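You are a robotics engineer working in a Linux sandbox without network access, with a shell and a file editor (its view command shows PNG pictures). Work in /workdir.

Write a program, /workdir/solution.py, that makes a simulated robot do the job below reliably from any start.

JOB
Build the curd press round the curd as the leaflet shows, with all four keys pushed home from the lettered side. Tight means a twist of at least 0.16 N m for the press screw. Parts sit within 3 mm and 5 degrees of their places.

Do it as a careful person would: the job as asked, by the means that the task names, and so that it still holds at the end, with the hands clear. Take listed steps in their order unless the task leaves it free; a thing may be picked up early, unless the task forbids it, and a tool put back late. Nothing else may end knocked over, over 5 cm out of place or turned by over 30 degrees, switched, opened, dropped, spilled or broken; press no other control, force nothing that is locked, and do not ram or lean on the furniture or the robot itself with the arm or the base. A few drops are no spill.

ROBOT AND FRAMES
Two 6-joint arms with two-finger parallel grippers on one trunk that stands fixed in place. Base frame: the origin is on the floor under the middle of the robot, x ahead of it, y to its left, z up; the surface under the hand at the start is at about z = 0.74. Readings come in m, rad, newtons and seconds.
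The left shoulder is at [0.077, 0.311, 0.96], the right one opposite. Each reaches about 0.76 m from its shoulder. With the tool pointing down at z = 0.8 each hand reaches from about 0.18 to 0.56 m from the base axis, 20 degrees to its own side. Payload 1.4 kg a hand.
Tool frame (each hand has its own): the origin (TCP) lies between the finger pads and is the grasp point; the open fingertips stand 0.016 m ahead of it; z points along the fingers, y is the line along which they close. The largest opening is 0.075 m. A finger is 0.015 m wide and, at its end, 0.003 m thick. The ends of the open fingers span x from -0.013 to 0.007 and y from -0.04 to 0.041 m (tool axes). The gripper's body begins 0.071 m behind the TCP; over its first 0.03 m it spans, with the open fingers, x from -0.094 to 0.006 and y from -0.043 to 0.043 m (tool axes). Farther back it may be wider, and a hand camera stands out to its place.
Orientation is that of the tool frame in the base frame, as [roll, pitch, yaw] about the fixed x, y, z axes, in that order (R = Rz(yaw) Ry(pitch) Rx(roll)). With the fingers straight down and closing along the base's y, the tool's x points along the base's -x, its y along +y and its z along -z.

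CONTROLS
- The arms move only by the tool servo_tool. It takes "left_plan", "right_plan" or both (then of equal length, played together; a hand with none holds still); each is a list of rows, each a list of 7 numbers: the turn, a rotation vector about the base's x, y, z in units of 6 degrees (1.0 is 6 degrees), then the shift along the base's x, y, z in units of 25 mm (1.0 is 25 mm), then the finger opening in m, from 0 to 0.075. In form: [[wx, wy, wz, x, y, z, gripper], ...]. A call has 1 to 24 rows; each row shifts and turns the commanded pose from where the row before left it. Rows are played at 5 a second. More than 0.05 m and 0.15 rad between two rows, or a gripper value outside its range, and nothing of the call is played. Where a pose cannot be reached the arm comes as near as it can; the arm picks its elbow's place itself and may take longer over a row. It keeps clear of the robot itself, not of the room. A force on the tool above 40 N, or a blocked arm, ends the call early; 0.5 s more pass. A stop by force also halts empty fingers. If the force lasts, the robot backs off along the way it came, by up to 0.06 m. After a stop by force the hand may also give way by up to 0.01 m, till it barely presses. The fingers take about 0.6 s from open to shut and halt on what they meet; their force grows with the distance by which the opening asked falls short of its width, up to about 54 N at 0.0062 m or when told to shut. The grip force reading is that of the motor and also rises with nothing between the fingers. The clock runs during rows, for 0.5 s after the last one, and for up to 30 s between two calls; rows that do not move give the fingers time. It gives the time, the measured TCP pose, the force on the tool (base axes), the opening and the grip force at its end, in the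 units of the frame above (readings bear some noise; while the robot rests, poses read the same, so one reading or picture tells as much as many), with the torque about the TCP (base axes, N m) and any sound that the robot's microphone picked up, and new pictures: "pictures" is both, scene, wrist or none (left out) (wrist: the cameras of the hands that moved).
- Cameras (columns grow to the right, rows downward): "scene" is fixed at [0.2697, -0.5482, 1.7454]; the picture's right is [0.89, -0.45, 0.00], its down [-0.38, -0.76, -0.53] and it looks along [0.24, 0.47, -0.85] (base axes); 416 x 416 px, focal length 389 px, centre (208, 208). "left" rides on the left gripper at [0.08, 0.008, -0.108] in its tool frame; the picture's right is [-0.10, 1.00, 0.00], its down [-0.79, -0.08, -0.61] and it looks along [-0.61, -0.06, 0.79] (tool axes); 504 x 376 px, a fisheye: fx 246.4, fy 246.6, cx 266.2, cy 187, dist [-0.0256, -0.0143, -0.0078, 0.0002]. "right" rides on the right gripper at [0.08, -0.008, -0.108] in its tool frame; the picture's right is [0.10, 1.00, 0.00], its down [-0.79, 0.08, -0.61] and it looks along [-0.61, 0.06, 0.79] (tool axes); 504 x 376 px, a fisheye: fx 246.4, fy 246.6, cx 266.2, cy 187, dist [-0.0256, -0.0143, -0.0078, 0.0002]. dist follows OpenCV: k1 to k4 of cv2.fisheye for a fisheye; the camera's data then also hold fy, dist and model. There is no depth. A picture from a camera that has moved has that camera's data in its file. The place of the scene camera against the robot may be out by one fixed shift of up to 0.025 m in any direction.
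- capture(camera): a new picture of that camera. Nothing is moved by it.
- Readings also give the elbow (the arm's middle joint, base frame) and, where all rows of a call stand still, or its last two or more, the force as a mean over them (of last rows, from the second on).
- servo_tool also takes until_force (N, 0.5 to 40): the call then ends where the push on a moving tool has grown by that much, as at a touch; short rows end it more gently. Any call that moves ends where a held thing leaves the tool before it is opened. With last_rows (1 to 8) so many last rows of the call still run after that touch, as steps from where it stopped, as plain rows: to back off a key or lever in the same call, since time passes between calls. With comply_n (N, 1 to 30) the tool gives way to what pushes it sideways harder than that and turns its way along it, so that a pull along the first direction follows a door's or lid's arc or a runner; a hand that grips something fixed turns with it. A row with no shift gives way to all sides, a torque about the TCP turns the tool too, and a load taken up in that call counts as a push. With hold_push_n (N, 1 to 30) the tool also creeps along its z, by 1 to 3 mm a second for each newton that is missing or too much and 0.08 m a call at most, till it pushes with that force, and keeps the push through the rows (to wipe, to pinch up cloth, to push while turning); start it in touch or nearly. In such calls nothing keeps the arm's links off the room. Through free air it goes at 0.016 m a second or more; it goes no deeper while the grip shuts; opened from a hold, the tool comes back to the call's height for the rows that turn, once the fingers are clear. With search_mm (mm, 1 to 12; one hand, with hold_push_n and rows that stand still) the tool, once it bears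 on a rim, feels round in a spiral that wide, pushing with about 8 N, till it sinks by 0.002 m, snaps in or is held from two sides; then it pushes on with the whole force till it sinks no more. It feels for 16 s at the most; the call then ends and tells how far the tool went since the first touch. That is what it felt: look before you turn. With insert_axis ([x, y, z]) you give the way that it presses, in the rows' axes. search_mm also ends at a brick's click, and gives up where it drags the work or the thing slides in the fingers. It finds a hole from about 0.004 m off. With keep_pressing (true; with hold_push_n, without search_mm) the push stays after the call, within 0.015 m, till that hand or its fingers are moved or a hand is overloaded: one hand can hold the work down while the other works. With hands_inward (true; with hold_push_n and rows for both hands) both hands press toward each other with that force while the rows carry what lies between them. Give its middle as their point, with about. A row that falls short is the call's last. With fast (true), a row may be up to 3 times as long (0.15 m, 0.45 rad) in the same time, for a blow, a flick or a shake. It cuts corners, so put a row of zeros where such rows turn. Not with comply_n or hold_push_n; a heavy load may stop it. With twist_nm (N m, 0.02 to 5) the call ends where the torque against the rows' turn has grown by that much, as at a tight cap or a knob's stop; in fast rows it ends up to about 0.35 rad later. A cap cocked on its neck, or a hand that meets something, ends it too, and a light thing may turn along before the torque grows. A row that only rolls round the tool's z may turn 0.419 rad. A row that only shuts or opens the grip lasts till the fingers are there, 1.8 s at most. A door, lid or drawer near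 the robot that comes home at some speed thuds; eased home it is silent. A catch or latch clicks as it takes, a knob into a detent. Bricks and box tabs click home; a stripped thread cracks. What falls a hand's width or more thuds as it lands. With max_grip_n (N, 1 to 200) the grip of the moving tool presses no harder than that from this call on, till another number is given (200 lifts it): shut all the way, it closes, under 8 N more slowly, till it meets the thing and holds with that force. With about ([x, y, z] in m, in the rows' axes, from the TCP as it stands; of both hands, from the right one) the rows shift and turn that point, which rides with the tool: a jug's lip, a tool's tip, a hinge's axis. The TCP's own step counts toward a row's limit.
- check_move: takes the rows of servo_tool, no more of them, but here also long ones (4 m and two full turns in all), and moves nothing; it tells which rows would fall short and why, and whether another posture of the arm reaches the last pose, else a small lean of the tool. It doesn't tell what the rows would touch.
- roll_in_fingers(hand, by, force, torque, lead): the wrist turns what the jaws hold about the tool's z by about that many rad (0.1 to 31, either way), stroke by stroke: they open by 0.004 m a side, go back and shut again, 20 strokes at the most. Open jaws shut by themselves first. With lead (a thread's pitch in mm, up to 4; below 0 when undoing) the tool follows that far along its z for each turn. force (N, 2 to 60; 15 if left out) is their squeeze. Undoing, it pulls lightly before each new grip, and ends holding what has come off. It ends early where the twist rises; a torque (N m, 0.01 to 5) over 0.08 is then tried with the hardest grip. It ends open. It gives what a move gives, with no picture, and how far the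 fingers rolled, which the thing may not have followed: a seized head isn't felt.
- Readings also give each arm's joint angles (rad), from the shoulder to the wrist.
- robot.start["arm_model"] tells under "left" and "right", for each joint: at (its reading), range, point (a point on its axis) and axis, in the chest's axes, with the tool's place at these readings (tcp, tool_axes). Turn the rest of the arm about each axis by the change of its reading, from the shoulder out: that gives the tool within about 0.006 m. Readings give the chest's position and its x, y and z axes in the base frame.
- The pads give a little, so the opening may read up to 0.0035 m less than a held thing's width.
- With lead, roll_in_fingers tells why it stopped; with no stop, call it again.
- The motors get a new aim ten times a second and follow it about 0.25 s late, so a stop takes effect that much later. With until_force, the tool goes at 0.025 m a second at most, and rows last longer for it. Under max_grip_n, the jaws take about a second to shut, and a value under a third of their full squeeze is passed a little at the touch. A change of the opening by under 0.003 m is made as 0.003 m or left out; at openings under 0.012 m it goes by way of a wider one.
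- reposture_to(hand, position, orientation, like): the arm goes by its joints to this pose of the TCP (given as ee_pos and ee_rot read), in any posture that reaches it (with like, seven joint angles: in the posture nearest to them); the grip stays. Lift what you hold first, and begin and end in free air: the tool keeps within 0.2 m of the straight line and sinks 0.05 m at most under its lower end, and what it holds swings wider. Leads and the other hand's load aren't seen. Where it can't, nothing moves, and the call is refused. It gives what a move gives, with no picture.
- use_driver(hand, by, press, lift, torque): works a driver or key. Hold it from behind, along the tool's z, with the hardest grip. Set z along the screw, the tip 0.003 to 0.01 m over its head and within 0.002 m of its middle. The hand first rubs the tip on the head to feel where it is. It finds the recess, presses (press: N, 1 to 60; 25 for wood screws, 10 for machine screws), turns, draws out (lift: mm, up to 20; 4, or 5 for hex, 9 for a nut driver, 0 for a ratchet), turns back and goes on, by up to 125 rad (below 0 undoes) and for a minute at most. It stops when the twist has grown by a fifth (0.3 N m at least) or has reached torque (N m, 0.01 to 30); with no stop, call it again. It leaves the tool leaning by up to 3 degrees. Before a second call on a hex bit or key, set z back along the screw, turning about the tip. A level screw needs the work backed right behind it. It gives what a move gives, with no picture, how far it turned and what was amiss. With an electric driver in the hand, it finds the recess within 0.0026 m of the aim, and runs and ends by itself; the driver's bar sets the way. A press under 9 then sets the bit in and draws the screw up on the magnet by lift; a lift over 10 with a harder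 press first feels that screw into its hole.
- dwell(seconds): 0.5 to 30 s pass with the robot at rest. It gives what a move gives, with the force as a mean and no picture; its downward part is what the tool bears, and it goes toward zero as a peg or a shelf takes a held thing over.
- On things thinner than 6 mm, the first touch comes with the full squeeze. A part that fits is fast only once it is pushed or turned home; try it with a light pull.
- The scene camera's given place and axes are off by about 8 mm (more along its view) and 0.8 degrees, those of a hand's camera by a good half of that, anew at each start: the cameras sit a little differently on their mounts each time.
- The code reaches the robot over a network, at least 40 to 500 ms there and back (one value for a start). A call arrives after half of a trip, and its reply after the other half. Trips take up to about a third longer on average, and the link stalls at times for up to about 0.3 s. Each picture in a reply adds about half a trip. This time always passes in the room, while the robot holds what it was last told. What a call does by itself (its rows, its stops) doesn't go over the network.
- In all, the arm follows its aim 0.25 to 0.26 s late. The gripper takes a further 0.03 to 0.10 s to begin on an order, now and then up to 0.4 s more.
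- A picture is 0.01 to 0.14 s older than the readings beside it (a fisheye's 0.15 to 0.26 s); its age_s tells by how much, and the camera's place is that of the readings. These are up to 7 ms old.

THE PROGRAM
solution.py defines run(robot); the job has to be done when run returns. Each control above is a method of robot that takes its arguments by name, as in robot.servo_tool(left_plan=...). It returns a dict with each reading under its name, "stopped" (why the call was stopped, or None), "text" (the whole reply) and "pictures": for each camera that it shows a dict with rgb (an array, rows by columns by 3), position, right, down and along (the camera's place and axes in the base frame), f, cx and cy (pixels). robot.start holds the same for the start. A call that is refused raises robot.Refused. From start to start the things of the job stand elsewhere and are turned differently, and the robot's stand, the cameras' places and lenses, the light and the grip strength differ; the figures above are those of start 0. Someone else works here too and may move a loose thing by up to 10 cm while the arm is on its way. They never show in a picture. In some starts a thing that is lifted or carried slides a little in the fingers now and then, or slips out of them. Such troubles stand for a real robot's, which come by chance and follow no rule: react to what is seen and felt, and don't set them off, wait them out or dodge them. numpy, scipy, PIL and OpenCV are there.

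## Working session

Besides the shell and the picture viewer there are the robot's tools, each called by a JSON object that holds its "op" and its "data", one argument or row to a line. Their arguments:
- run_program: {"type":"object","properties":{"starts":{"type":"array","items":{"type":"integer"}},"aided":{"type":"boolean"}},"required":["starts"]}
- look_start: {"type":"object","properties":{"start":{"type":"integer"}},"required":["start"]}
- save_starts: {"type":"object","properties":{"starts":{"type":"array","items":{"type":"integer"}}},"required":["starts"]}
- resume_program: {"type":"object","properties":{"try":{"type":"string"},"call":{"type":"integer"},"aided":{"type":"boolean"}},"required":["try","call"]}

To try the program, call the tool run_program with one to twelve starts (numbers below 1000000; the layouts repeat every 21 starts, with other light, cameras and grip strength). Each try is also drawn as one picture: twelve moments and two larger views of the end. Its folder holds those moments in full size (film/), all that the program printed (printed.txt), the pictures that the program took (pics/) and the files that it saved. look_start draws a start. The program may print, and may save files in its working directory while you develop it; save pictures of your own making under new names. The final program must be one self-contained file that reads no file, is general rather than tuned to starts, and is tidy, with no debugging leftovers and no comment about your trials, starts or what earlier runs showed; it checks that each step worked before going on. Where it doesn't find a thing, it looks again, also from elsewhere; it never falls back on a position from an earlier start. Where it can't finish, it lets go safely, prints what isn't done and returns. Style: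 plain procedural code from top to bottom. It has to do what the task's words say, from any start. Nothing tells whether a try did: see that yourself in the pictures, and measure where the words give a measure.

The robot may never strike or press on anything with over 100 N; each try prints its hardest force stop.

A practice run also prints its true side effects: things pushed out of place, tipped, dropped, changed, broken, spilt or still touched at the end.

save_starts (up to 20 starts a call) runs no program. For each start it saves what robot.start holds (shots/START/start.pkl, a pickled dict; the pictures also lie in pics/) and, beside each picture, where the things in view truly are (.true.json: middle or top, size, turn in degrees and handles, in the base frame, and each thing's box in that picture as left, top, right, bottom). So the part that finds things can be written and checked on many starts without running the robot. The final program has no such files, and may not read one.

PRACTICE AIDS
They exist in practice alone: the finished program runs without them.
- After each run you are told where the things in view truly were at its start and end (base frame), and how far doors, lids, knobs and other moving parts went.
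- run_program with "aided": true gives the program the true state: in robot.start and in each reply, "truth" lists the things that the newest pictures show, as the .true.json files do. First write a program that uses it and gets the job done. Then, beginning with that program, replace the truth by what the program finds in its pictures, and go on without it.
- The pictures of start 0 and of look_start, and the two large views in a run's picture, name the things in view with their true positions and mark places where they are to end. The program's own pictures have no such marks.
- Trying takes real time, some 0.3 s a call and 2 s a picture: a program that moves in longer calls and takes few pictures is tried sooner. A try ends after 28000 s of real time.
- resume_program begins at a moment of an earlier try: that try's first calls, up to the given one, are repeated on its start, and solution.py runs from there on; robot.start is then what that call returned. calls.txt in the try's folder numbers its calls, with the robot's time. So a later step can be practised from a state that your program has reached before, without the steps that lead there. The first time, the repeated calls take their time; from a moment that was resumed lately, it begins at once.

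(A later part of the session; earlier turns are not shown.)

{"op": "run_program", "data": {
  "starts": [85,86,87,88,89,90,91,92,93,94,95,96],
  "aided": false
}}

```text
start 85: the program ran to its end; ended at 1468 s after 842 calls; force stops 0; side effects: none; picture: runs/033_start85/film.png
truly, at the start (base frame, m): press base middle [0.503, 0.082, 0.762], turned 44.0 degrees; drain plate middle [0.468, 0.47, 0.755], turned -90.0 degrees; curd block middle [0.345, 0.388, 0.77], turned 3.0 degrees; grooved board middle [0.59, 0.45, 0.787], turned -90.0 degrees; end board middle [0.59, 0.295, 0.781], turned -90.0 degrees; press upright middle [0.531, -0.231, 0.763], turned 89.0 degrees; grooved board middle [0.535, 0.45, 0.787], turned -90.0 degrees; end board middle [0.535, 0.295, 0.781], turned -90.0 degrees; press upright middle [0.48, -0.22, 0.763], turned 89.0 degrees; long key middle [0.425, -0.126, 0.758], turned -103.0 degrees; long key middle [0.414, -0.175, 0.758], turned -103.0 degrees; short key middle [0.38, -0.218, 0.758], turned -103.0 degrees; short key middle [0.369, -0.267, 0.758], turned -103.0 degrees; press follower middle [0.423, 0.271, 0.765], turned 3.0 degrees; thrust pad middle [0.642, 0.296, 0.749], turned 61.0 degrees; press beam middle [0.579, -0.279, 0.761], turned -103.0 degrees
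truly, at the end (base frame, m): press base middle [0.419, -0.006, 0.762], turned -15.0 degrees; grooved board middle [0.429, 0.031, 0.81], turned 165.0 degrees; end board middle [0.371, 0.008, 0.816], turned -104.0 degrees; press upright middle [0.323, 0.019, 0.841], turned -15.0 degrees; grooved board middle [0.41, -0.042, 0.81], turned -15.0 degrees; end board middle [0.468, -0.018, 0.816], turned -105.0 degrees; press upright middle [0.516, -0.032, 0.841], turned -15.0 degrees; long key middle [0.314, -0.012, 0.766], turned -15.0 degrees; long key middle [0.508, -0.063, 0.766], turned -15.0 degrees; short key middle [0.32, 0.009, 0.911], turned -14.0 degrees; short key middle [0.514, -0.042, 0.911], turned -15.0 degrees; press follower middle [0.419, -0.005, 0.848], turned 165.0 degrees; thrust pad middle [0.419, -0.005, 0.866], turned 46.0 degrees; press beam middle [0.42, -0.006, 0.896], turned 165.0 degrees; press screw middle [0.42, -0.006, 0.909], turned 121.0 degrees; mould parts board middle [0.479, 0.385, 0.752], turned -89.0 degrees

start 86: the program ran to its end; ended at 1633 s after 873 calls; force stops 0; side effects: none; picture: runs/033_start86/film.png
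truly, at the start (base frame, m): press base middle [0.47, -0.054, 0.762], turned 27.0 degrees; drain plate middle [0.49, 0.343, 0.755], turned -95.0 degrees; curd block middle [0.366, 0.372, 0.77], turned 23.0 degrees; grooved board middle [0.61, 0.312, 0.787], turned -95.0 degrees; end board middle [0.596, 0.157, 0.781], turned -95.0 degrees; press upright middle [0.556, -0.371, 0.763], turned 98.0 degrees; grooved board middle [0.555, 0.317, 0.787], turned -95.0 degrees; end board middle [0.541, 0.162, 0.781], turned -95.0 degrees; press upright middle [0.504, -0.363, 0.763], turned 98.0 degrees; long key middle [0.443, -0.273, 0.758], turned -99.0 degrees; long key middle [0.435, -0.323, 0.758], turned -99.0 degrees; short key middle [0.404, -0.368, 0.758], turned -99.0 degrees; short key middle [0.396, -0.418, 0.758], turned -99.0 degrees; press follower middle [0.4, 0.127, 0.765], turned -25.0 degrees; thrust pad middle [0.634, 0.106, 0.749], turned 20.0 degrees; press beam middle [0.606, -0.416, 0.761], turned -99.0 degrees
truly, at the end (base frame, m): press base middle [0.415, -0.019, 0.762], turned -15.0 degrees; grooved board middle [0.424, 0.017, 0.81], turned 165.0 degrees; end board middle [0.366, -0.006, 0.816], turned 75.0 degrees; press upright middle [0.318, 0.006, 0.841], turned -15.0 degrees; grooved board middle [0.405, -0.055, 0.81], turned -15.0 degrees; end board middle [0.463, -0.031, 0.816], turned -105.0 degrees; press upright middle [0.512, -0.044, 0.841], turned -15.0 degrees; long key middle [0.31, -0.025, 0.766], turned -14.0 degrees; long key middle [0.503, -0.076, 0.766], turned -15.0 degrees; short key middle [0.316, -0.004, 0.911], turned -15.0 degrees; short key middle [0.509, -0.055, 0.911], turned -16.0 degrees; press follower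 middle [0.416, -0.019, 0.848], turned 165.0 degrees; thrust pad middle [0.416, -0.02, 0.866], turned 130.0 degrees; press beam middle [0.415, -0.019, 0.896], turned -15.0 degrees; press screw middle [0.415, -0.019, 0.909], turned 167.0 degrees; frame parts board middle [0.496, -0.398, 0.755], turned -99.0 degrees
Trying again: the other arm is in the way of the left one
Trying again: the right arm cannot reach far enough

start 87: the program ran to its end; ended at 1466 s after 849 calls; force stops 0; side effects: none; picture: runs/033_start87/film.png
truly, at the start (base frame, m): press base middle [0.533, 0.044, 0.762], turned 18.0 degrees; drain plate middle [0.468, 0.42, 0.755], turned -90.0 degrees; curd block middle [0.328, 0.397, 0.767], turned -85.0 degrees; grooved board middle [0.59, 0.4, 0.787], turned -90.0 degrees; end board middle [0.59, 0.245, 0.781], turned -90.0 degrees; press upright middle [0.551, -0.288, 0.763], turned 90.0 degrees; grooved board middle [0.535, 0.4, 0.787], turned -90.0 degrees; end board middle [0.535, 0.245, 0.781], turned -90.0 degrees; press upright middle [0.5, -0.282, 0.763], turned 90.0 degrees; long key middle [0.435, -0.194, 0.758], turned -97.0 degrees; long key middle [0.429, -0.243, 0.758], turned -97.0 degrees; short key middle [0.4, -0.29, 0.758], turned -97.0 degrees; short key middle [0.394, -0.34, 0.758], turned -97.0 degrees; press follower middle [0.451, 0.193, 0.765], turned 180.0 degrees; thrust pad middle [0.65, 0.291, 0.749], turned -91.0 degrees; press beam middle [0.603, -0.331, 0.761], turned -97.0 degrees
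truly, at the end (base frame, m): press base middle [0.422, 0.014, 0.762], turned -20.0 degrees; grooved board middle [0.435, 0.049, 0.81], turned 160.0 degrees; end board middle [0.374, 0.031, 0.816], turned -110.0 degrees; press upright middle [0.328, 0.048, 0.841], turned -20.0 degrees; grooved board middle [0.409, -0.022, 0.81], turned -20.0 degrees; end board middle [0.468, -0.004, 0.816], turned -110.0 degrees; press upright middle [0.516, -0.021, 0.841], turned -20.0 degrees; long key middle [0.317, 0.018, 0.766], turned -20.0 degrees; long key middle [0.504, -0.051, 0.766], turned -20.0 degrees; short key middle [0.325, 0.039, 0.911], turned -20.0 degrees; short key middle [0.512, -0.031, 0.911], turned -20.0 degrees; press follower middle [0.421, 0.013, 0.848], turned -20.0 degrees; thrust pad middle [0.421, 0.013, 0.866], turned -178.0 degrees; press beam middle [0.422, 0.014, 0.896], turned 160.0 degrees; press screw middle [0.422, 0.014, 0.909], turned 161.0 degrees; mould parts board middle [0.481, 0.335, 0.752], turned -90.0 degrees
Trying again: the other arm is in the way of the left one
Trying again: the screw lies otherwise than was thought

start 88: the program ran to its end; ended at 1322 s after 815 calls; force stops 0; side effects: none; picture: runs/033_start88/film.png
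truly, at the start (base frame, m): press base middle [0.512, -0.022, 0.762], turned -85.0 degrees; drain plate middle [0.469, 0.373, 0.755], turned 4.0 degrees; curd block middle [0.361, 0.361, 0.77], turned -95.0 degrees; grooved board middle [0.61, 0.352, 0.787], turned -89.0 degrees; end board middle [0.613, 0.197, 0.781], turned -89.0 degrees; press upright middle [0.546, -0.303, 0.763], turned 96.0 degrees; grooved board middle [0.555, 0.351, 0.787], turned -89.0 degrees; end board middle [0.558, 0.196, 0.781], turned -89.0 degrees; press upright middle [0.494, -0.301, 0.763], turned 96.0 degrees; long key middle [0.422, -0.219, 0.758], turned -92.0 degrees; long key middle [0.42, -0.269, 0.758], turned -92.0 degrees; short key middle [0.395, -0.318, 0.758], turned -92.0 degrees; short key middle [0.393, -0.368, 0.758], turned -92.0 degrees; press follower middle [0.492, 0.213, 0.765], turned -66.0 degrees; thrust pad middle [0.398, 0.168, 0.759], turned -49.0 degrees; press beam middle [0.601, -0.341, 0.761], turned -92.0 degrees
truly, at the end (base frame, m): press base middle [0.414, 0.029, 0.762], turned -14.0 degrees; grooved board middle [0.423, 0.065, 0.81], turned 166.0 degrees; end board middle [0.365, 0.042, 0.816], turned -104.0 degrees; press upright middle [0.317, 0.053, 0.841], turned -14.0 degrees; grooved board middle [0.404, -0.007, 0.81], turned -14.0 degrees; end board middle [0.462, 0.017, 0.816], turned -104.0 degrees; press upright middle [0.511, 0.004, 0.841], turned -14.0 degrees; long key middle [0.309, 0.022, 0.766], turned -14.0 degrees; long key middle [0.502, -0.028, 0.766], turned -14.0 degrees; short key middle [0.315, 0.044, 0.911], turned -14.0 degrees; short key middle [0.508, -0.006, 0.911], turned -14.0 degrees; press follower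 middle [0.413, 0.03, 0.848], turned 166.0 degrees; thrust pad middle [0.414, 0.03, 0.866], turned 114.0 degrees; press beam middle [0.414, 0.029, 0.896], turned -14.0 degrees; press screw middle [0.414, 0.029, 0.909], turned 168.0 degrees; frame parts board middle [0.491, -0.336, 0.755], turned -92.0 degrees
Trying again: the base slipped out of the fingers
Trying again: the base lies otherwise than was thought
Trying again: the curd slipped out of the fingers
Trying again: the fingers do not get round the screw

start 89: the program ran to its end; ended at 1673 s after 863 calls; force stops 0; side effects: none; picture: runs/033_start89/film.png
truly, at the start (base frame, m): press base middle [0.508, -0.048, 0.762], turned 14.0 degrees; drain plate middle [0.477, 0.316, 0.755], turned 73.0 degrees; curd block middle [0.385, 0.333, 0.77], turned -93.0 degrees; grooved board middle [0.592, 0.303, 0.787], turned -93.0 degrees; end board middle [0.584, 0.148, 0.781], turned -93.0 degrees; press upright middle [0.521, -0.325, 0.763], turned 89.0 degrees; grooved board middle [0.537, 0.306, 0.787], turned -93.0 degrees; end board middle [0.529, 0.151, 0.781], turned -93.0 degrees; press upright middle [0.47, -0.317, 0.763], turned 89.0 degrees; long key middle [0.408, -0.227, 0.758], turned -99.0 degrees; long key middle [0.4, -0.276, 0.758], turned -99.0 degrees; short key middle [0.37, -0.322, 0.758], turned -99.0 degrees; short key middle [0.362, -0.372, 0.758], turned -99.0 degrees; press follower middle [0.465, 0.113, 0.765], turned 89.0 degrees; thrust pad middle [0.369, 0.15, 0.759], turned 73.0 degrees; press beam middle [0.601, -0.441, 0.757], turned 81.0 degrees
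truly, at the end (base frame, m): press base middle [0.417, -0.029, 0.762], turned -11.0 degrees; grooved board middle [0.424, 0.008, 0.81], turned 169.0 degrees; end board middle [0.368, -0.019, 0.816], turned -100.0 degrees; press upright middle [0.319, -0.01, 0.841], turned -11.0 degrees; grooved board middle [0.41, -0.066, 0.81], turned -11.0 degrees; end board middle [0.466, -0.037, 0.816], turned -101.0 degrees; press upright middle [0.515, -0.047, 0.841], turned -11.0 degrees; long key middle [0.313, -0.042, 0.766], turned -11.0 degrees; long key middle [0.509, -0.079, 0.766], turned -11.0 degrees; short key middle [0.317, -0.02, 0.911], turned -10.0 degrees; short key middle [0.514, -0.058, 0.911], turned -10.0 degrees; press follower middle [0.416, -0.028, 0.848], turned -11.0 degrees; thrust pad middle [0.417, -0.028, 0.866], turned -118.0 degrees; press beam middle [0.417, -0.029, 0.896], turned 169.0 degrees; press screw middle [0.417, -0.029, 0.909], turned 79.0 degrees; frame parts board middle [0.408, -0.349, 0.755], turned -108.0 degrees
Trying again: the short key lies otherwise than was thought
Trying again: the short key lies otherwise than was thought
Trying again: the screw is not where it was

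start 90: the program ran to its end; ended at 1390 s after 791 calls; force stops 0; side effects: none; picture: runs/033_start90/film.png
truly, at the start (base frame, m): press base middle [0.572, -0.02, 0.762], turned 7.0 degrees; drain plate middle [0.481, 0.382, 0.755], turned 85.0 degrees; curd block middle [0.365, 0.367, 0.77], turned -144.0 degrees; grooved board middle [0.59, 0.3, 0.787], turned -90.0 degrees; end board middle [0.59, 0.145, 0.781], turned -90.0 degrees; press upright middle [0.551, -0.371, 0.763], turned 93.0 degrees; grooved board middle [0.535, 0.3, 0.787], turned -90.0 degrees; end board middle [0.535, 0.145, 0.781], turned -90.0 degrees; press upright middle [0.499, -0.366, 0.763], turned 93.0 degrees; long key middle [0.432, -0.28, 0.758], turned -96.0 degrees; long key middle [0.427, -0.329, 0.758], turned -96.0 degrees; short key middle [0.399, -0.377, 0.758], turned -96.0 degrees; short key middle [0.394, -0.427, 0.758], turned -96.0 degrees; press follower middle [0.438, 0.113, 0.765], turned -7.0 degrees; thrust pad middle [0.641, 0.167, 0.749], turned 90.0 degrees; press beam middle [0.604, -0.413, 0.761], turned -96.0 degrees
truly, at the end (base frame, m): press base middle [0.413, -0.024, 0.762], turned -16.0 degrees; grooved board middle [0.423, 0.013, 0.81], turned 164.0 degrees; end board middle [0.365, -0.009, 0.816], turned -106.0 degrees; press upright middle [0.317, 0.004, 0.841], turned -16.0 degrees; grooved board middle [0.402, -0.06, 0.81], turned -16.0 degrees; end board middle [0.461, -0.038, 0.816], turned -106.0 degrees; press upright middle [0.509, -0.051, 0.841], turned -16.0 degrees; long key middle [0.308, -0.027, 0.766], turned -16.0 degrees; long key middle [0.5, -0.082, 0.766], turned -16.0 degrees; short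 key middle [0.506, -0.061, 0.911], turned -16.0 degrees; press follower middle [0.412, -0.023, 0.848], turned 164.0 degrees; thrust pad middle [0.413, -0.023, 0.866], turned -3.0 degrees; press beam middle [0.413, -0.024, 0.896], turned -16.0 degrees; press screw middle [0.413, -0.024, 0.909], turned 29.0 degrees; frame parts board middle [0.492, -0.401, 0.755], turned -96.0 degrees; mould parts board middle [0.481, 0.235, 0.752], turned -90.0 degrees
Trying again: the right arm was stopped: stopped in row 4 (right hand): the held thing left the tool; the commanded pose is now the measured one
Trying again: the screw slipped out of the fingers

start 91: the program ran to its end; ended at 1508 s after 868 calls; force stops 0; side effects: none; picture: runs/033_start91/film.png
truly, at the start (base frame, m): press base middle [0.428, 0.044, 0.762], turned 32.0 degrees; drain plate middle [0.407, 0.459, 0.755], turned 25.0 degrees; curd block middle [0.303, 0.488, 0.77], turned 70.0 degrees; grooved board middle [0.542, 0.41, 0.787], turned -92.0 degrees; end board middle [0.536, 0.255, 0.781], turned -92.0 degrees; press upright middle [0.47, -0.233, 0.763], turned 101.0 degrees; grooved board middle [0.487, 0.412, 0.787], turned -92.0 degrees; end board middle [0.481, 0.257, 0.781], turned -92.0 degrees; press upright middle [0.418, -0.231, 0.763], turned 101.0 degrees; long key middle [0.347, -0.149, 0.758], turned -92.0 degrees; long key middle [0.345, -0.199, 0.758], turned -92.0 degrees; short key middle [0.319, -0.248, 0.758], turned -92.0 degrees; short key middle [0.317, -0.298, 0.758], turned -92.0 degrees; press follower middle [0.409, 0.263, 0.765], turned 164.0 degrees; press beam middle [0.526, -0.272, 0.761], turned -92.0 degrees; press screw middle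 [0.379, -0.389, 0.762], turned 83.0 degrees
truly, at the end (base frame, m): press base middle [0.423, 0.013, 0.762], turned -15.0 degrees; grooved board middle [0.432, 0.049, 0.81], turned 165.0 degrees; end board middle [0.374, 0.026, 0.816], turned -105.0 degrees; press upright middle [0.326, 0.038, 0.841], turned -15.0 degrees; grooved board middle [0.413, -0.023, 0.81], turned -15.0 degrees; end board middle [0.471, 0.0, 0.816], turned 75.0 degrees; press upright middle [0.519, -0.012, 0.841], turned -15.0 degrees; long key middle [0.318, 0.007, 0.766], turned -14.0 degrees; long key middle [0.511, -0.044, 0.766], turned -14.0 degrees; short key middle [0.323, 0.028, 0.911], turned -16.0 degrees; short key middle [0.516, -0.023, 0.911], turned -16.0 degrees; press follower middle [0.422, 0.014, 0.848], turned -15.0 degrees; thrust pad middle [0.423, 0.014, 0.866], turned 122.0 degrees; press beam middle [0.422, 0.013, 0.896], turned 165.0 degrees; press screw middle [0.422, 0.013, 0.909], turned 121.0 degrees; mould parts board middle [0.43, 0.349, 0.752], turned -92.0 degrees
Trying again: the upright slipped out of the fingers

start 92: the program ran to its end; ended at 1478 s after 846 calls; force stops 0; side effects: none; picture: runs/033_start92/film.png
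truly, at the start (base frame, m): press base middle [0.451, -0.022, 0.762], turned -91.0 degrees; drain plate middle [0.416, 0.372, 0.755], turned -87.0 degrees; curd block middle [0.297, 0.419, 0.77], turned -75.0 degrees; grooved board middle [0.539, 0.359, 0.787], turned -87.0 degrees; end board middle [0.547, 0.204, 0.781], turned -87.0 degrees; press upright middle [0.504, -0.299, 0.763], turned 100.0 degrees; grooved board middle [0.484, 0.356, 0.787], turned -87.0 degrees; end board middle [0.492, 0.201, 0.781], turned -87.0 degrees; press upright middle [0.452, -0.3, 0.763], turned 100.0 degrees; long key middle [0.375, -0.223, 0.758], turned -89.0 degrees; long key middle [0.376, -0.273, 0.758], turned -89.0 degrees; short key middle [0.354, -0.324, 0.758], turned -89.0 degrees; short key middle [0.356, -0.374, 0.758], turned -89.0 degrees; press follower middle [0.423, 0.247, 0.765], turned -87.0 degrees; thrust pad middle [0.368, 0.202, 0.759], turned -3.0 degrees; press beam middle [0.562, -0.333, 0.761], turned -89.0 degrees
truly, at the end (base frame, m): press base middle [0.419, 0.002, 0.762], turned -15.0 degrees; grooved board middle [0.428, 0.039, 0.81], turned 165.0 degrees; end board middle [0.37, 0.016, 0.816], turned -105.0 degrees; press upright middle [0.322, 0.027, 0.841], turned -15.0 degrees; grooved board middle [0.409, -0.034, 0.81], turned -14.0 degrees; end board middle [0.467, -0.01, 0.816], turned 75.0 degrees; press upright middle [0.515, -0.023, 0.841], turned -15.0 degrees; long key middle [0.314, -0.004, 0.766], turned -14.0 degrees; long key middle [0.507, -0.054, 0.766], turned -15.0 degrees; short key middle [0.512, -0.034, 0.911], turned -15.0 degrees; short key middle [0.319, 0.018, 0.911], turned -15.0 degrees; press follower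 middle [0.418, 0.004, 0.848], turned 165.0 degrees; thrust pad middle [0.419, 0.004, 0.866], turned 155.0 degrees; press beam middle [0.419, 0.002, 0.896], turned 165.0 degrees; press screw middle [0.419, 0.002, 0.909], turned 76.0 degrees; frame parts board middle [0.451, -0.337, 0.755], turned -88.0 degrees
Trying again: the curd lies otherwise than was thought
Trying again: the curd is not where it was
Trying again: the fingers missed the curd
Trying again: the follower is nowhere to be seen

start 93: the program ran to its end; ended at 1257 s after 777 calls; force stops 0; side effects: none; picture: runs/033_start93/film.png
truly, at the start (base frame, m): press base middle [0.445, -0.009, 0.762], turned -11.0 degrees; drain plate middle [0.472, 0.41, 0.755], turned -114.0 degrees; curd block middle [0.344, 0.376, 0.77], turned -36.0 degrees; grooved board middle [0.59, 0.35, 0.787], turned -90.0 degrees; end board middle [0.59, 0.195, 0.781], turned -90.0 degrees; press upright middle [0.526, -0.317, 0.763], turned 101.0 degrees; grooved board middle [0.535, 0.35, 0.787], turned -90.0 degrees; end board middle [0.535, 0.195, 0.781], turned -90.0 degrees; press upright middle [0.474, -0.314, 0.763], turned 101.0 degrees; long key middle [0.404, -0.232, 0.758], turned -93.0 degrees; long key middle [0.401, -0.281, 0.758], turned -93.0 degrees; short key middle [0.376, -0.33, 0.758], turned -93.0 degrees; short key middle [0.373, -0.38, 0.758], turned -93.0 degrees; press follower middle [0.415, 0.239, 0.765], turned 79.0 degrees; thrust pad middle [0.505, 0.328, 0.759], turned -175.0 degrees; press beam middle [0.604, -0.444, 0.761], turned -96.0 degrees
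truly, at the end (base frame, m): press base middle [0.425, -0.004, 0.762], turned -15.0 degrees; drain plate middle [0.424, -0.004, 0.787], turned 165.0 degrees; grooved board middle [0.434, 0.032, 0.81], turned 165.0 degrees; end board middle [0.376, 0.009, 0.816], turned -105.0 degrees; press upright middle [0.328, 0.021, 0.841], turned -15.0 degrees; grooved board middle [0.415, -0.041, 0.81], turned -15.0 degrees; end board middle [0.473, -0.017, 0.816], turned -105.0 degrees; press upright middle [0.521, -0.03, 0.841], turned -15.0 degrees; long key middle [0.32, -0.01, 0.766], turned -15.0 degrees; long key middle [0.513, -0.061, 0.766], turned -15.0 degrees; short key middle [0.326, 0.011, 0.911], turned -15.0 degrees; short key middle [0.519, -0.04, 0.911], turned -15.0 degrees; press follower middle [0.424, -0.003, 0.848], turned -15.0 degrees; thrust pad middle [0.425, -0.003, 0.866], turned 171.0 degrees; press beam middle [0.425, -0.004, 0.896], turned -15.0 degrees; press screw middle [0.425, -0.004, 0.909], turned 118.0 degrees
Trying again: the fingers do not get round the plate

start 94: the program ran to its end; ended at 1431 s after 747 calls; force stops 0; side effects: none; picture: runs/033_start94/film.png
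truly, at the start (base frame, m): press base middle [0.501, -0.039, 0.762], turned -15.0 degrees; drain plate middle [0.437, 0.379, 0.755], turned -74.0 degrees; curd block middle [0.328, 0.368, 0.767], turned -95.0 degrees; grooved board middle [0.59, 0.35, 0.787], turned -90.0 degrees; end board middle [0.59, 0.195, 0.781], turned -90.0 degrees; press upright middle [0.534, -0.295, 0.763], turned 96.0 degrees; grooved board middle [0.535, 0.35, 0.787], turned -90.0 degrees; end board middle [0.535, 0.195, 0.781], turned -90.0 degrees; press upright middle [0.482, -0.292, 0.763], turned 96.0 degrees; long key middle [0.411, -0.21, 0.758], turned -93.0 degrees; long key middle [0.409, -0.26, 0.758], turned -93.0 degrees; short key middle [0.383, -0.308, 0.758], turned -93.0 degrees; short key middle [0.381, -0.358, 0.758], turned -93.0 degrees; press follower middle [0.645, 0.149, 0.761], turned 95.0 degrees; thrust pad middle [0.394, 0.174, 0.759], turned -148.0 degrees; press beam middle [0.589, -0.334, 0.761], turned -93.0 degrees
truly, at the end (base frame, m): press base middle [0.428, 0.002, 0.762], turned -14.0 degrees; grooved board middle [0.436, 0.038, 0.81], turned 166.0 degrees; end board middle [0.379, 0.014, 0.816], turned -103.0 degrees; press upright middle [0.331, 0.025, 0.841], turned -14.0 degrees; grooved board middle [0.419, -0.035, 0.81], turned -14.0 degrees; end board middle [0.476, -0.01, 0.816], turned -103.0 degrees; press upright middle [0.525, -0.022, 0.841], turned -14.0 degrees; long key middle [0.323, -0.005, 0.766], turned -14.0 degrees; long key middle [0.517, -0.054, 0.766], turned -14.0 degrees; short key middle [0.384, -0.308, 0.758], turned -93.0 degrees; short key middle [0.381, -0.358, 0.758], turned -93.0 degrees; press follower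 middle [0.427, 0.002, 0.848], turned 166.0 degrees; thrust pad middle [0.428, 0.002, 0.866], turned -162.0 degrees; press beam middle [0.526, -0.33, 0.761], turned -98.0 degrees; press screw middle [0.377, -0.452, 0.762], turned -102.0 degrees; frame parts board middle [0.478, -0.328, 0.755], turned -93.0 degrees
Trying again: the curd is not where it was
Trying again: the curd is not where it was
Trying again: the curd is not where it was
Trying again: the follower is not where it was
Trying again: the base is not where it was
Trying again: the base is nowhere to be seen
Trying again: the base is nowhere to be seen
Trying again: the base is nowhere to be seen
Trying again: the base is nowhere to be seen
Trying again: the base is nowhere to be seen
Trying again: the base is nowhere to be seen
Trying again: the base is nowhere to be seen
Trying again: the base is nowhere to be seen
Trying again: the base is nowhere to be seen
Trying again: the base is nowhere to be seen
Trying again: the base is nowhere to be seen
The press is not finished: the beam could not be put in its place. Not in place: short key, short key, beam, screw. The screw is not tight.

start 95: the program ran to its end; ended at 1772 s after 924 calls; force stops 0; side effects: none; picture: runs/033_start95/film.png
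truly, at the start (base frame, m): press base middle [0.433, -0.081, 0.762], turned -164.0 degrees; drain plate middle [0.468, 0.32, 0.755], turned -90.0 degrees; curd block middle [0.346, 0.393, 0.768], turned 107.0 degrees; grooved board middle [0.59, 0.3, 0.787], turned -90.0 degrees; end board middle [0.59, 0.145, 0.781], turned -90.0 degrees; press upright middle [0.536, -0.36, 0.763], turned 86.0 degrees; grooved board middle [0.535, 0.3, 0.787], turned -90.0 degrees; end board middle [0.535, 0.145, 0.781], turned -90.0 degrees; press upright middle [0.486, -0.347, 0.763], turned 86.0 degrees; long key middle [0.432, -0.253, 0.758], turned -104.0 degrees; long key middle [0.42, -0.301, 0.758], turned -104.0 degrees; short key middle [0.385, -0.344, 0.758], turned -104.0 degrees; short key middle [0.373, -0.392, 0.758], turned -104.0 degrees; press follower middle [0.468, 0.195, 0.765], turned -90.0 degrees; thrust pad middle [0.641, 0.271, 0.749], turned 92.0 degrees; press beam middle [0.582, -0.409, 0.761], turned -104.0 degrees
truly, at the end (base frame, m): press base middle [0.42, -0.015, 0.762], turned -16.0 degrees; curd block middle [0.42, -0.015, 0.813], turned -17.0 degrees; grooved board middle [0.43, 0.022, 0.81], turned 164.0 degrees; end board middle [0.371, 0.001, 0.816], turned -106.0 degrees; press upright middle [0.324, 0.013, 0.841], turned -16.0 degrees; grooved board middle [0.408, -0.051, 0.81], turned -16.0 degrees; end board middle [0.467, -0.029, 0.816], turned -106.0 degrees; press upright middle [0.515, -0.043, 0.841], turned -16.0 degrees; long key middle [0.315, -0.017, 0.766], turned -16.0 degrees; long key middle [0.506, -0.074, 0.766], turned -16.0 degrees; short key middle [0.321, 0.004, 0.911], turned -17.0 degrees; short key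 middle [0.512, -0.053, 0.911], turned -17.0 degrees; press follower middle [0.42, -0.013, 0.848], turned 164.0 degrees; thrust pad middle [0.421, -0.013, 0.866], turned -103.0 degrees; press beam middle [0.419, -0.015, 0.896], turned 163.0 degrees; press screw middle [0.419, -0.015, 0.909], turned 28.0 degrees
Trying again: the base is not where it was
Trying again: the curd lies otherwise than was thought
Trying again: the end board has not stayed in its place
Trying again: the fingers do not get round the end board

start 96: the program ran to its end; ended at 1586 s after 947 calls; force stops 0; side effects: none; picture: runs/033_start96/film.png
truly, at the start (base frame, m): press base middle [0.523, 0.059, 0.762], turned -165.0 degrees; drain plate middle [0.408, 0.432, 0.755], turned -96.0 degrees; curd block middle [0.281, 0.44, 0.77], turned 13.0 degrees; grooved board middle [0.528, 0.399, 0.787], turned -96.0 degrees; end board middle [0.511, 0.245, 0.781], turned -96.0 degrees; press upright middle [0.478, -0.256, 0.763], turned 109.0 degrees; grooved board middle [0.473, 0.405, 0.787], turned -96.0 degrees; end board middle [0.457, 0.251, 0.781], turned -96.0 degrees; press upright middle [0.426, -0.258, 0.763], turned 109.0 degrees; long key middle [0.348, -0.182, 0.758], turned -88.0 degrees; long key middle [0.35, -0.232, 0.758], turned -88.0 degrees; short key middle [0.329, -0.283, 0.758], turned -88.0 degrees; short key middle [0.331, -0.333, 0.758], turned -88.0 degrees; press follower middle [0.311, 0.333, 0.765], turned -117.0 degrees; thrust pad middle [0.566, 0.193, 0.749], turned 85.0 degrees; press beam middle [0.536, -0.29, 0.761], turned -88.0 degrees
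truly, at the end (base frame, m): press base middle [0.421, -0.001, 0.762], turned -15.0 degrees; curd block middle [0.42, -0.001, 0.813], turned -15.0 degrees; grooved board middle [0.431, 0.035, 0.81], turned 165.0 degrees; end board middle [0.372, 0.013, 0.816], turned 75.0 degrees; press upright middle [0.325, 0.024, 0.841], turned -15.0 degrees; grooved board middle [0.411, -0.038, 0.81], turned -15.0 degrees; end board middle [0.469, -0.014, 0.816], turned 75.0 degrees; press upright middle [0.518, -0.028, 0.841], turned -15.0 degrees; long key middle [0.316, -0.007, 0.766], turned -15.0 degrees; long key middle [0.509, -0.059, 0.766], turned -15.0 degrees; short key middle [0.515, -0.038, 0.911], turned -15.0 degrees; short key middle [0.322, 0.015, 0.911], turned -15.0 degrees; press follower middle [0.421, 0.0, 0.848], turned 165.0 degrees; thrust pad middle [0.421, 0.0, 0.866], turned -110.0 degrees; press beam middle [0.421, -0.002, 0.896], turned 165.0 degrees; press screw middle [0.421, -0.002, 0.909], turned -15.0 degrees
Trying again: the other arm is in the way of the left one
```

```bash
cd /workdir && cmp solution.py <(cat keep/src_c/*.py) && cp solution.py keep/final_c.py; ls runs/033_start94 runs/033_start94/pics | head -30; ls runs/033_start94/pics | wc -l; tail -60 runs/033_start94/calls.txt | cut -c1-160
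```

```text
runs/033_start94:
calls.txt
film
film.png
pics
printed.txt
solution.py

runs/033_start94/pics:
000_left.json
000_left.png
000_right.json
000_right.png
000_scene.json
000_scene.png
002_left.json
002_left.png
005_right.json
005_right.png
007_left.json
007_left.png
010_right.json
010_right.png
012_left.json
012_left.png
015_right.json
015_right.png
017_left.json
017_left.png
020_right.json
610
688 1313.2 s servo_tool
689 1313.7 s capture
690 1316.6 s servo_tool
691 1317.0 s capture
692 1320.9 s servo_tool
693 1321.3 s capture
694 1325.0 s servo_tool
695 1325.3 s capture
696 1327.9 s servo_tool
697 1328.2 s capture
698 1331.8 s servo_tool
699 1332.2 s capture
700 1336.4 s servo_tool
701 1336.8 s capture
702 1341.5 s servo_tool
703 1341.8 s capture
704 1345.0 s servo_tool
705 1345.3 s capture
706 1347.8 s servo_tool
707 1348.1 s capture
708 1351.3 s servo_tool
709 1351.7 s capture
710 1355.9 s servo_tool
711 1356.2 s capture
712 1360.1 s servo_tool
713 1360.5 s capture
714 1363.0 s servo_tool
715 1363.3 s capture
716 1366.3 s servo_tool
717 1366.6 s capture
718 1370.7 s servo_tool
719 1371.1 s capture
720 1375.6 s servo_tool
721 1376.0 s capture
722 1378.9 s servo_tool
723 1379.3 s capture
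724 1382.1 s servo_tool
725 1382.5 s capture
726 1385.5 s servo_tool
727 1385.9 s capture
728 1389.5 s servo_tool
729 1389.8 s capture
730 1393.6 s servo_tool
731 1394.0 s capture
732 1396.8 s servo_tool
733 1397.2 s capture
734 1399.5 s servo_tool
735 1399.9 s capture
736 1403.2 s servo_tool
737 1407.9 s servo_tool
738 1408.2 s capture
739 1410.1 s servo_tool
740 1412.8 s servo_tool
741 1414.7 s servo_tool
742 1420.1 s servo_tool
743 1422.5 s servo_tool
744 1423.8 s servo_tool
745 1426.1 s servo_tool
746 1426.5 s capture
747 1430.9 s servo_tool
```

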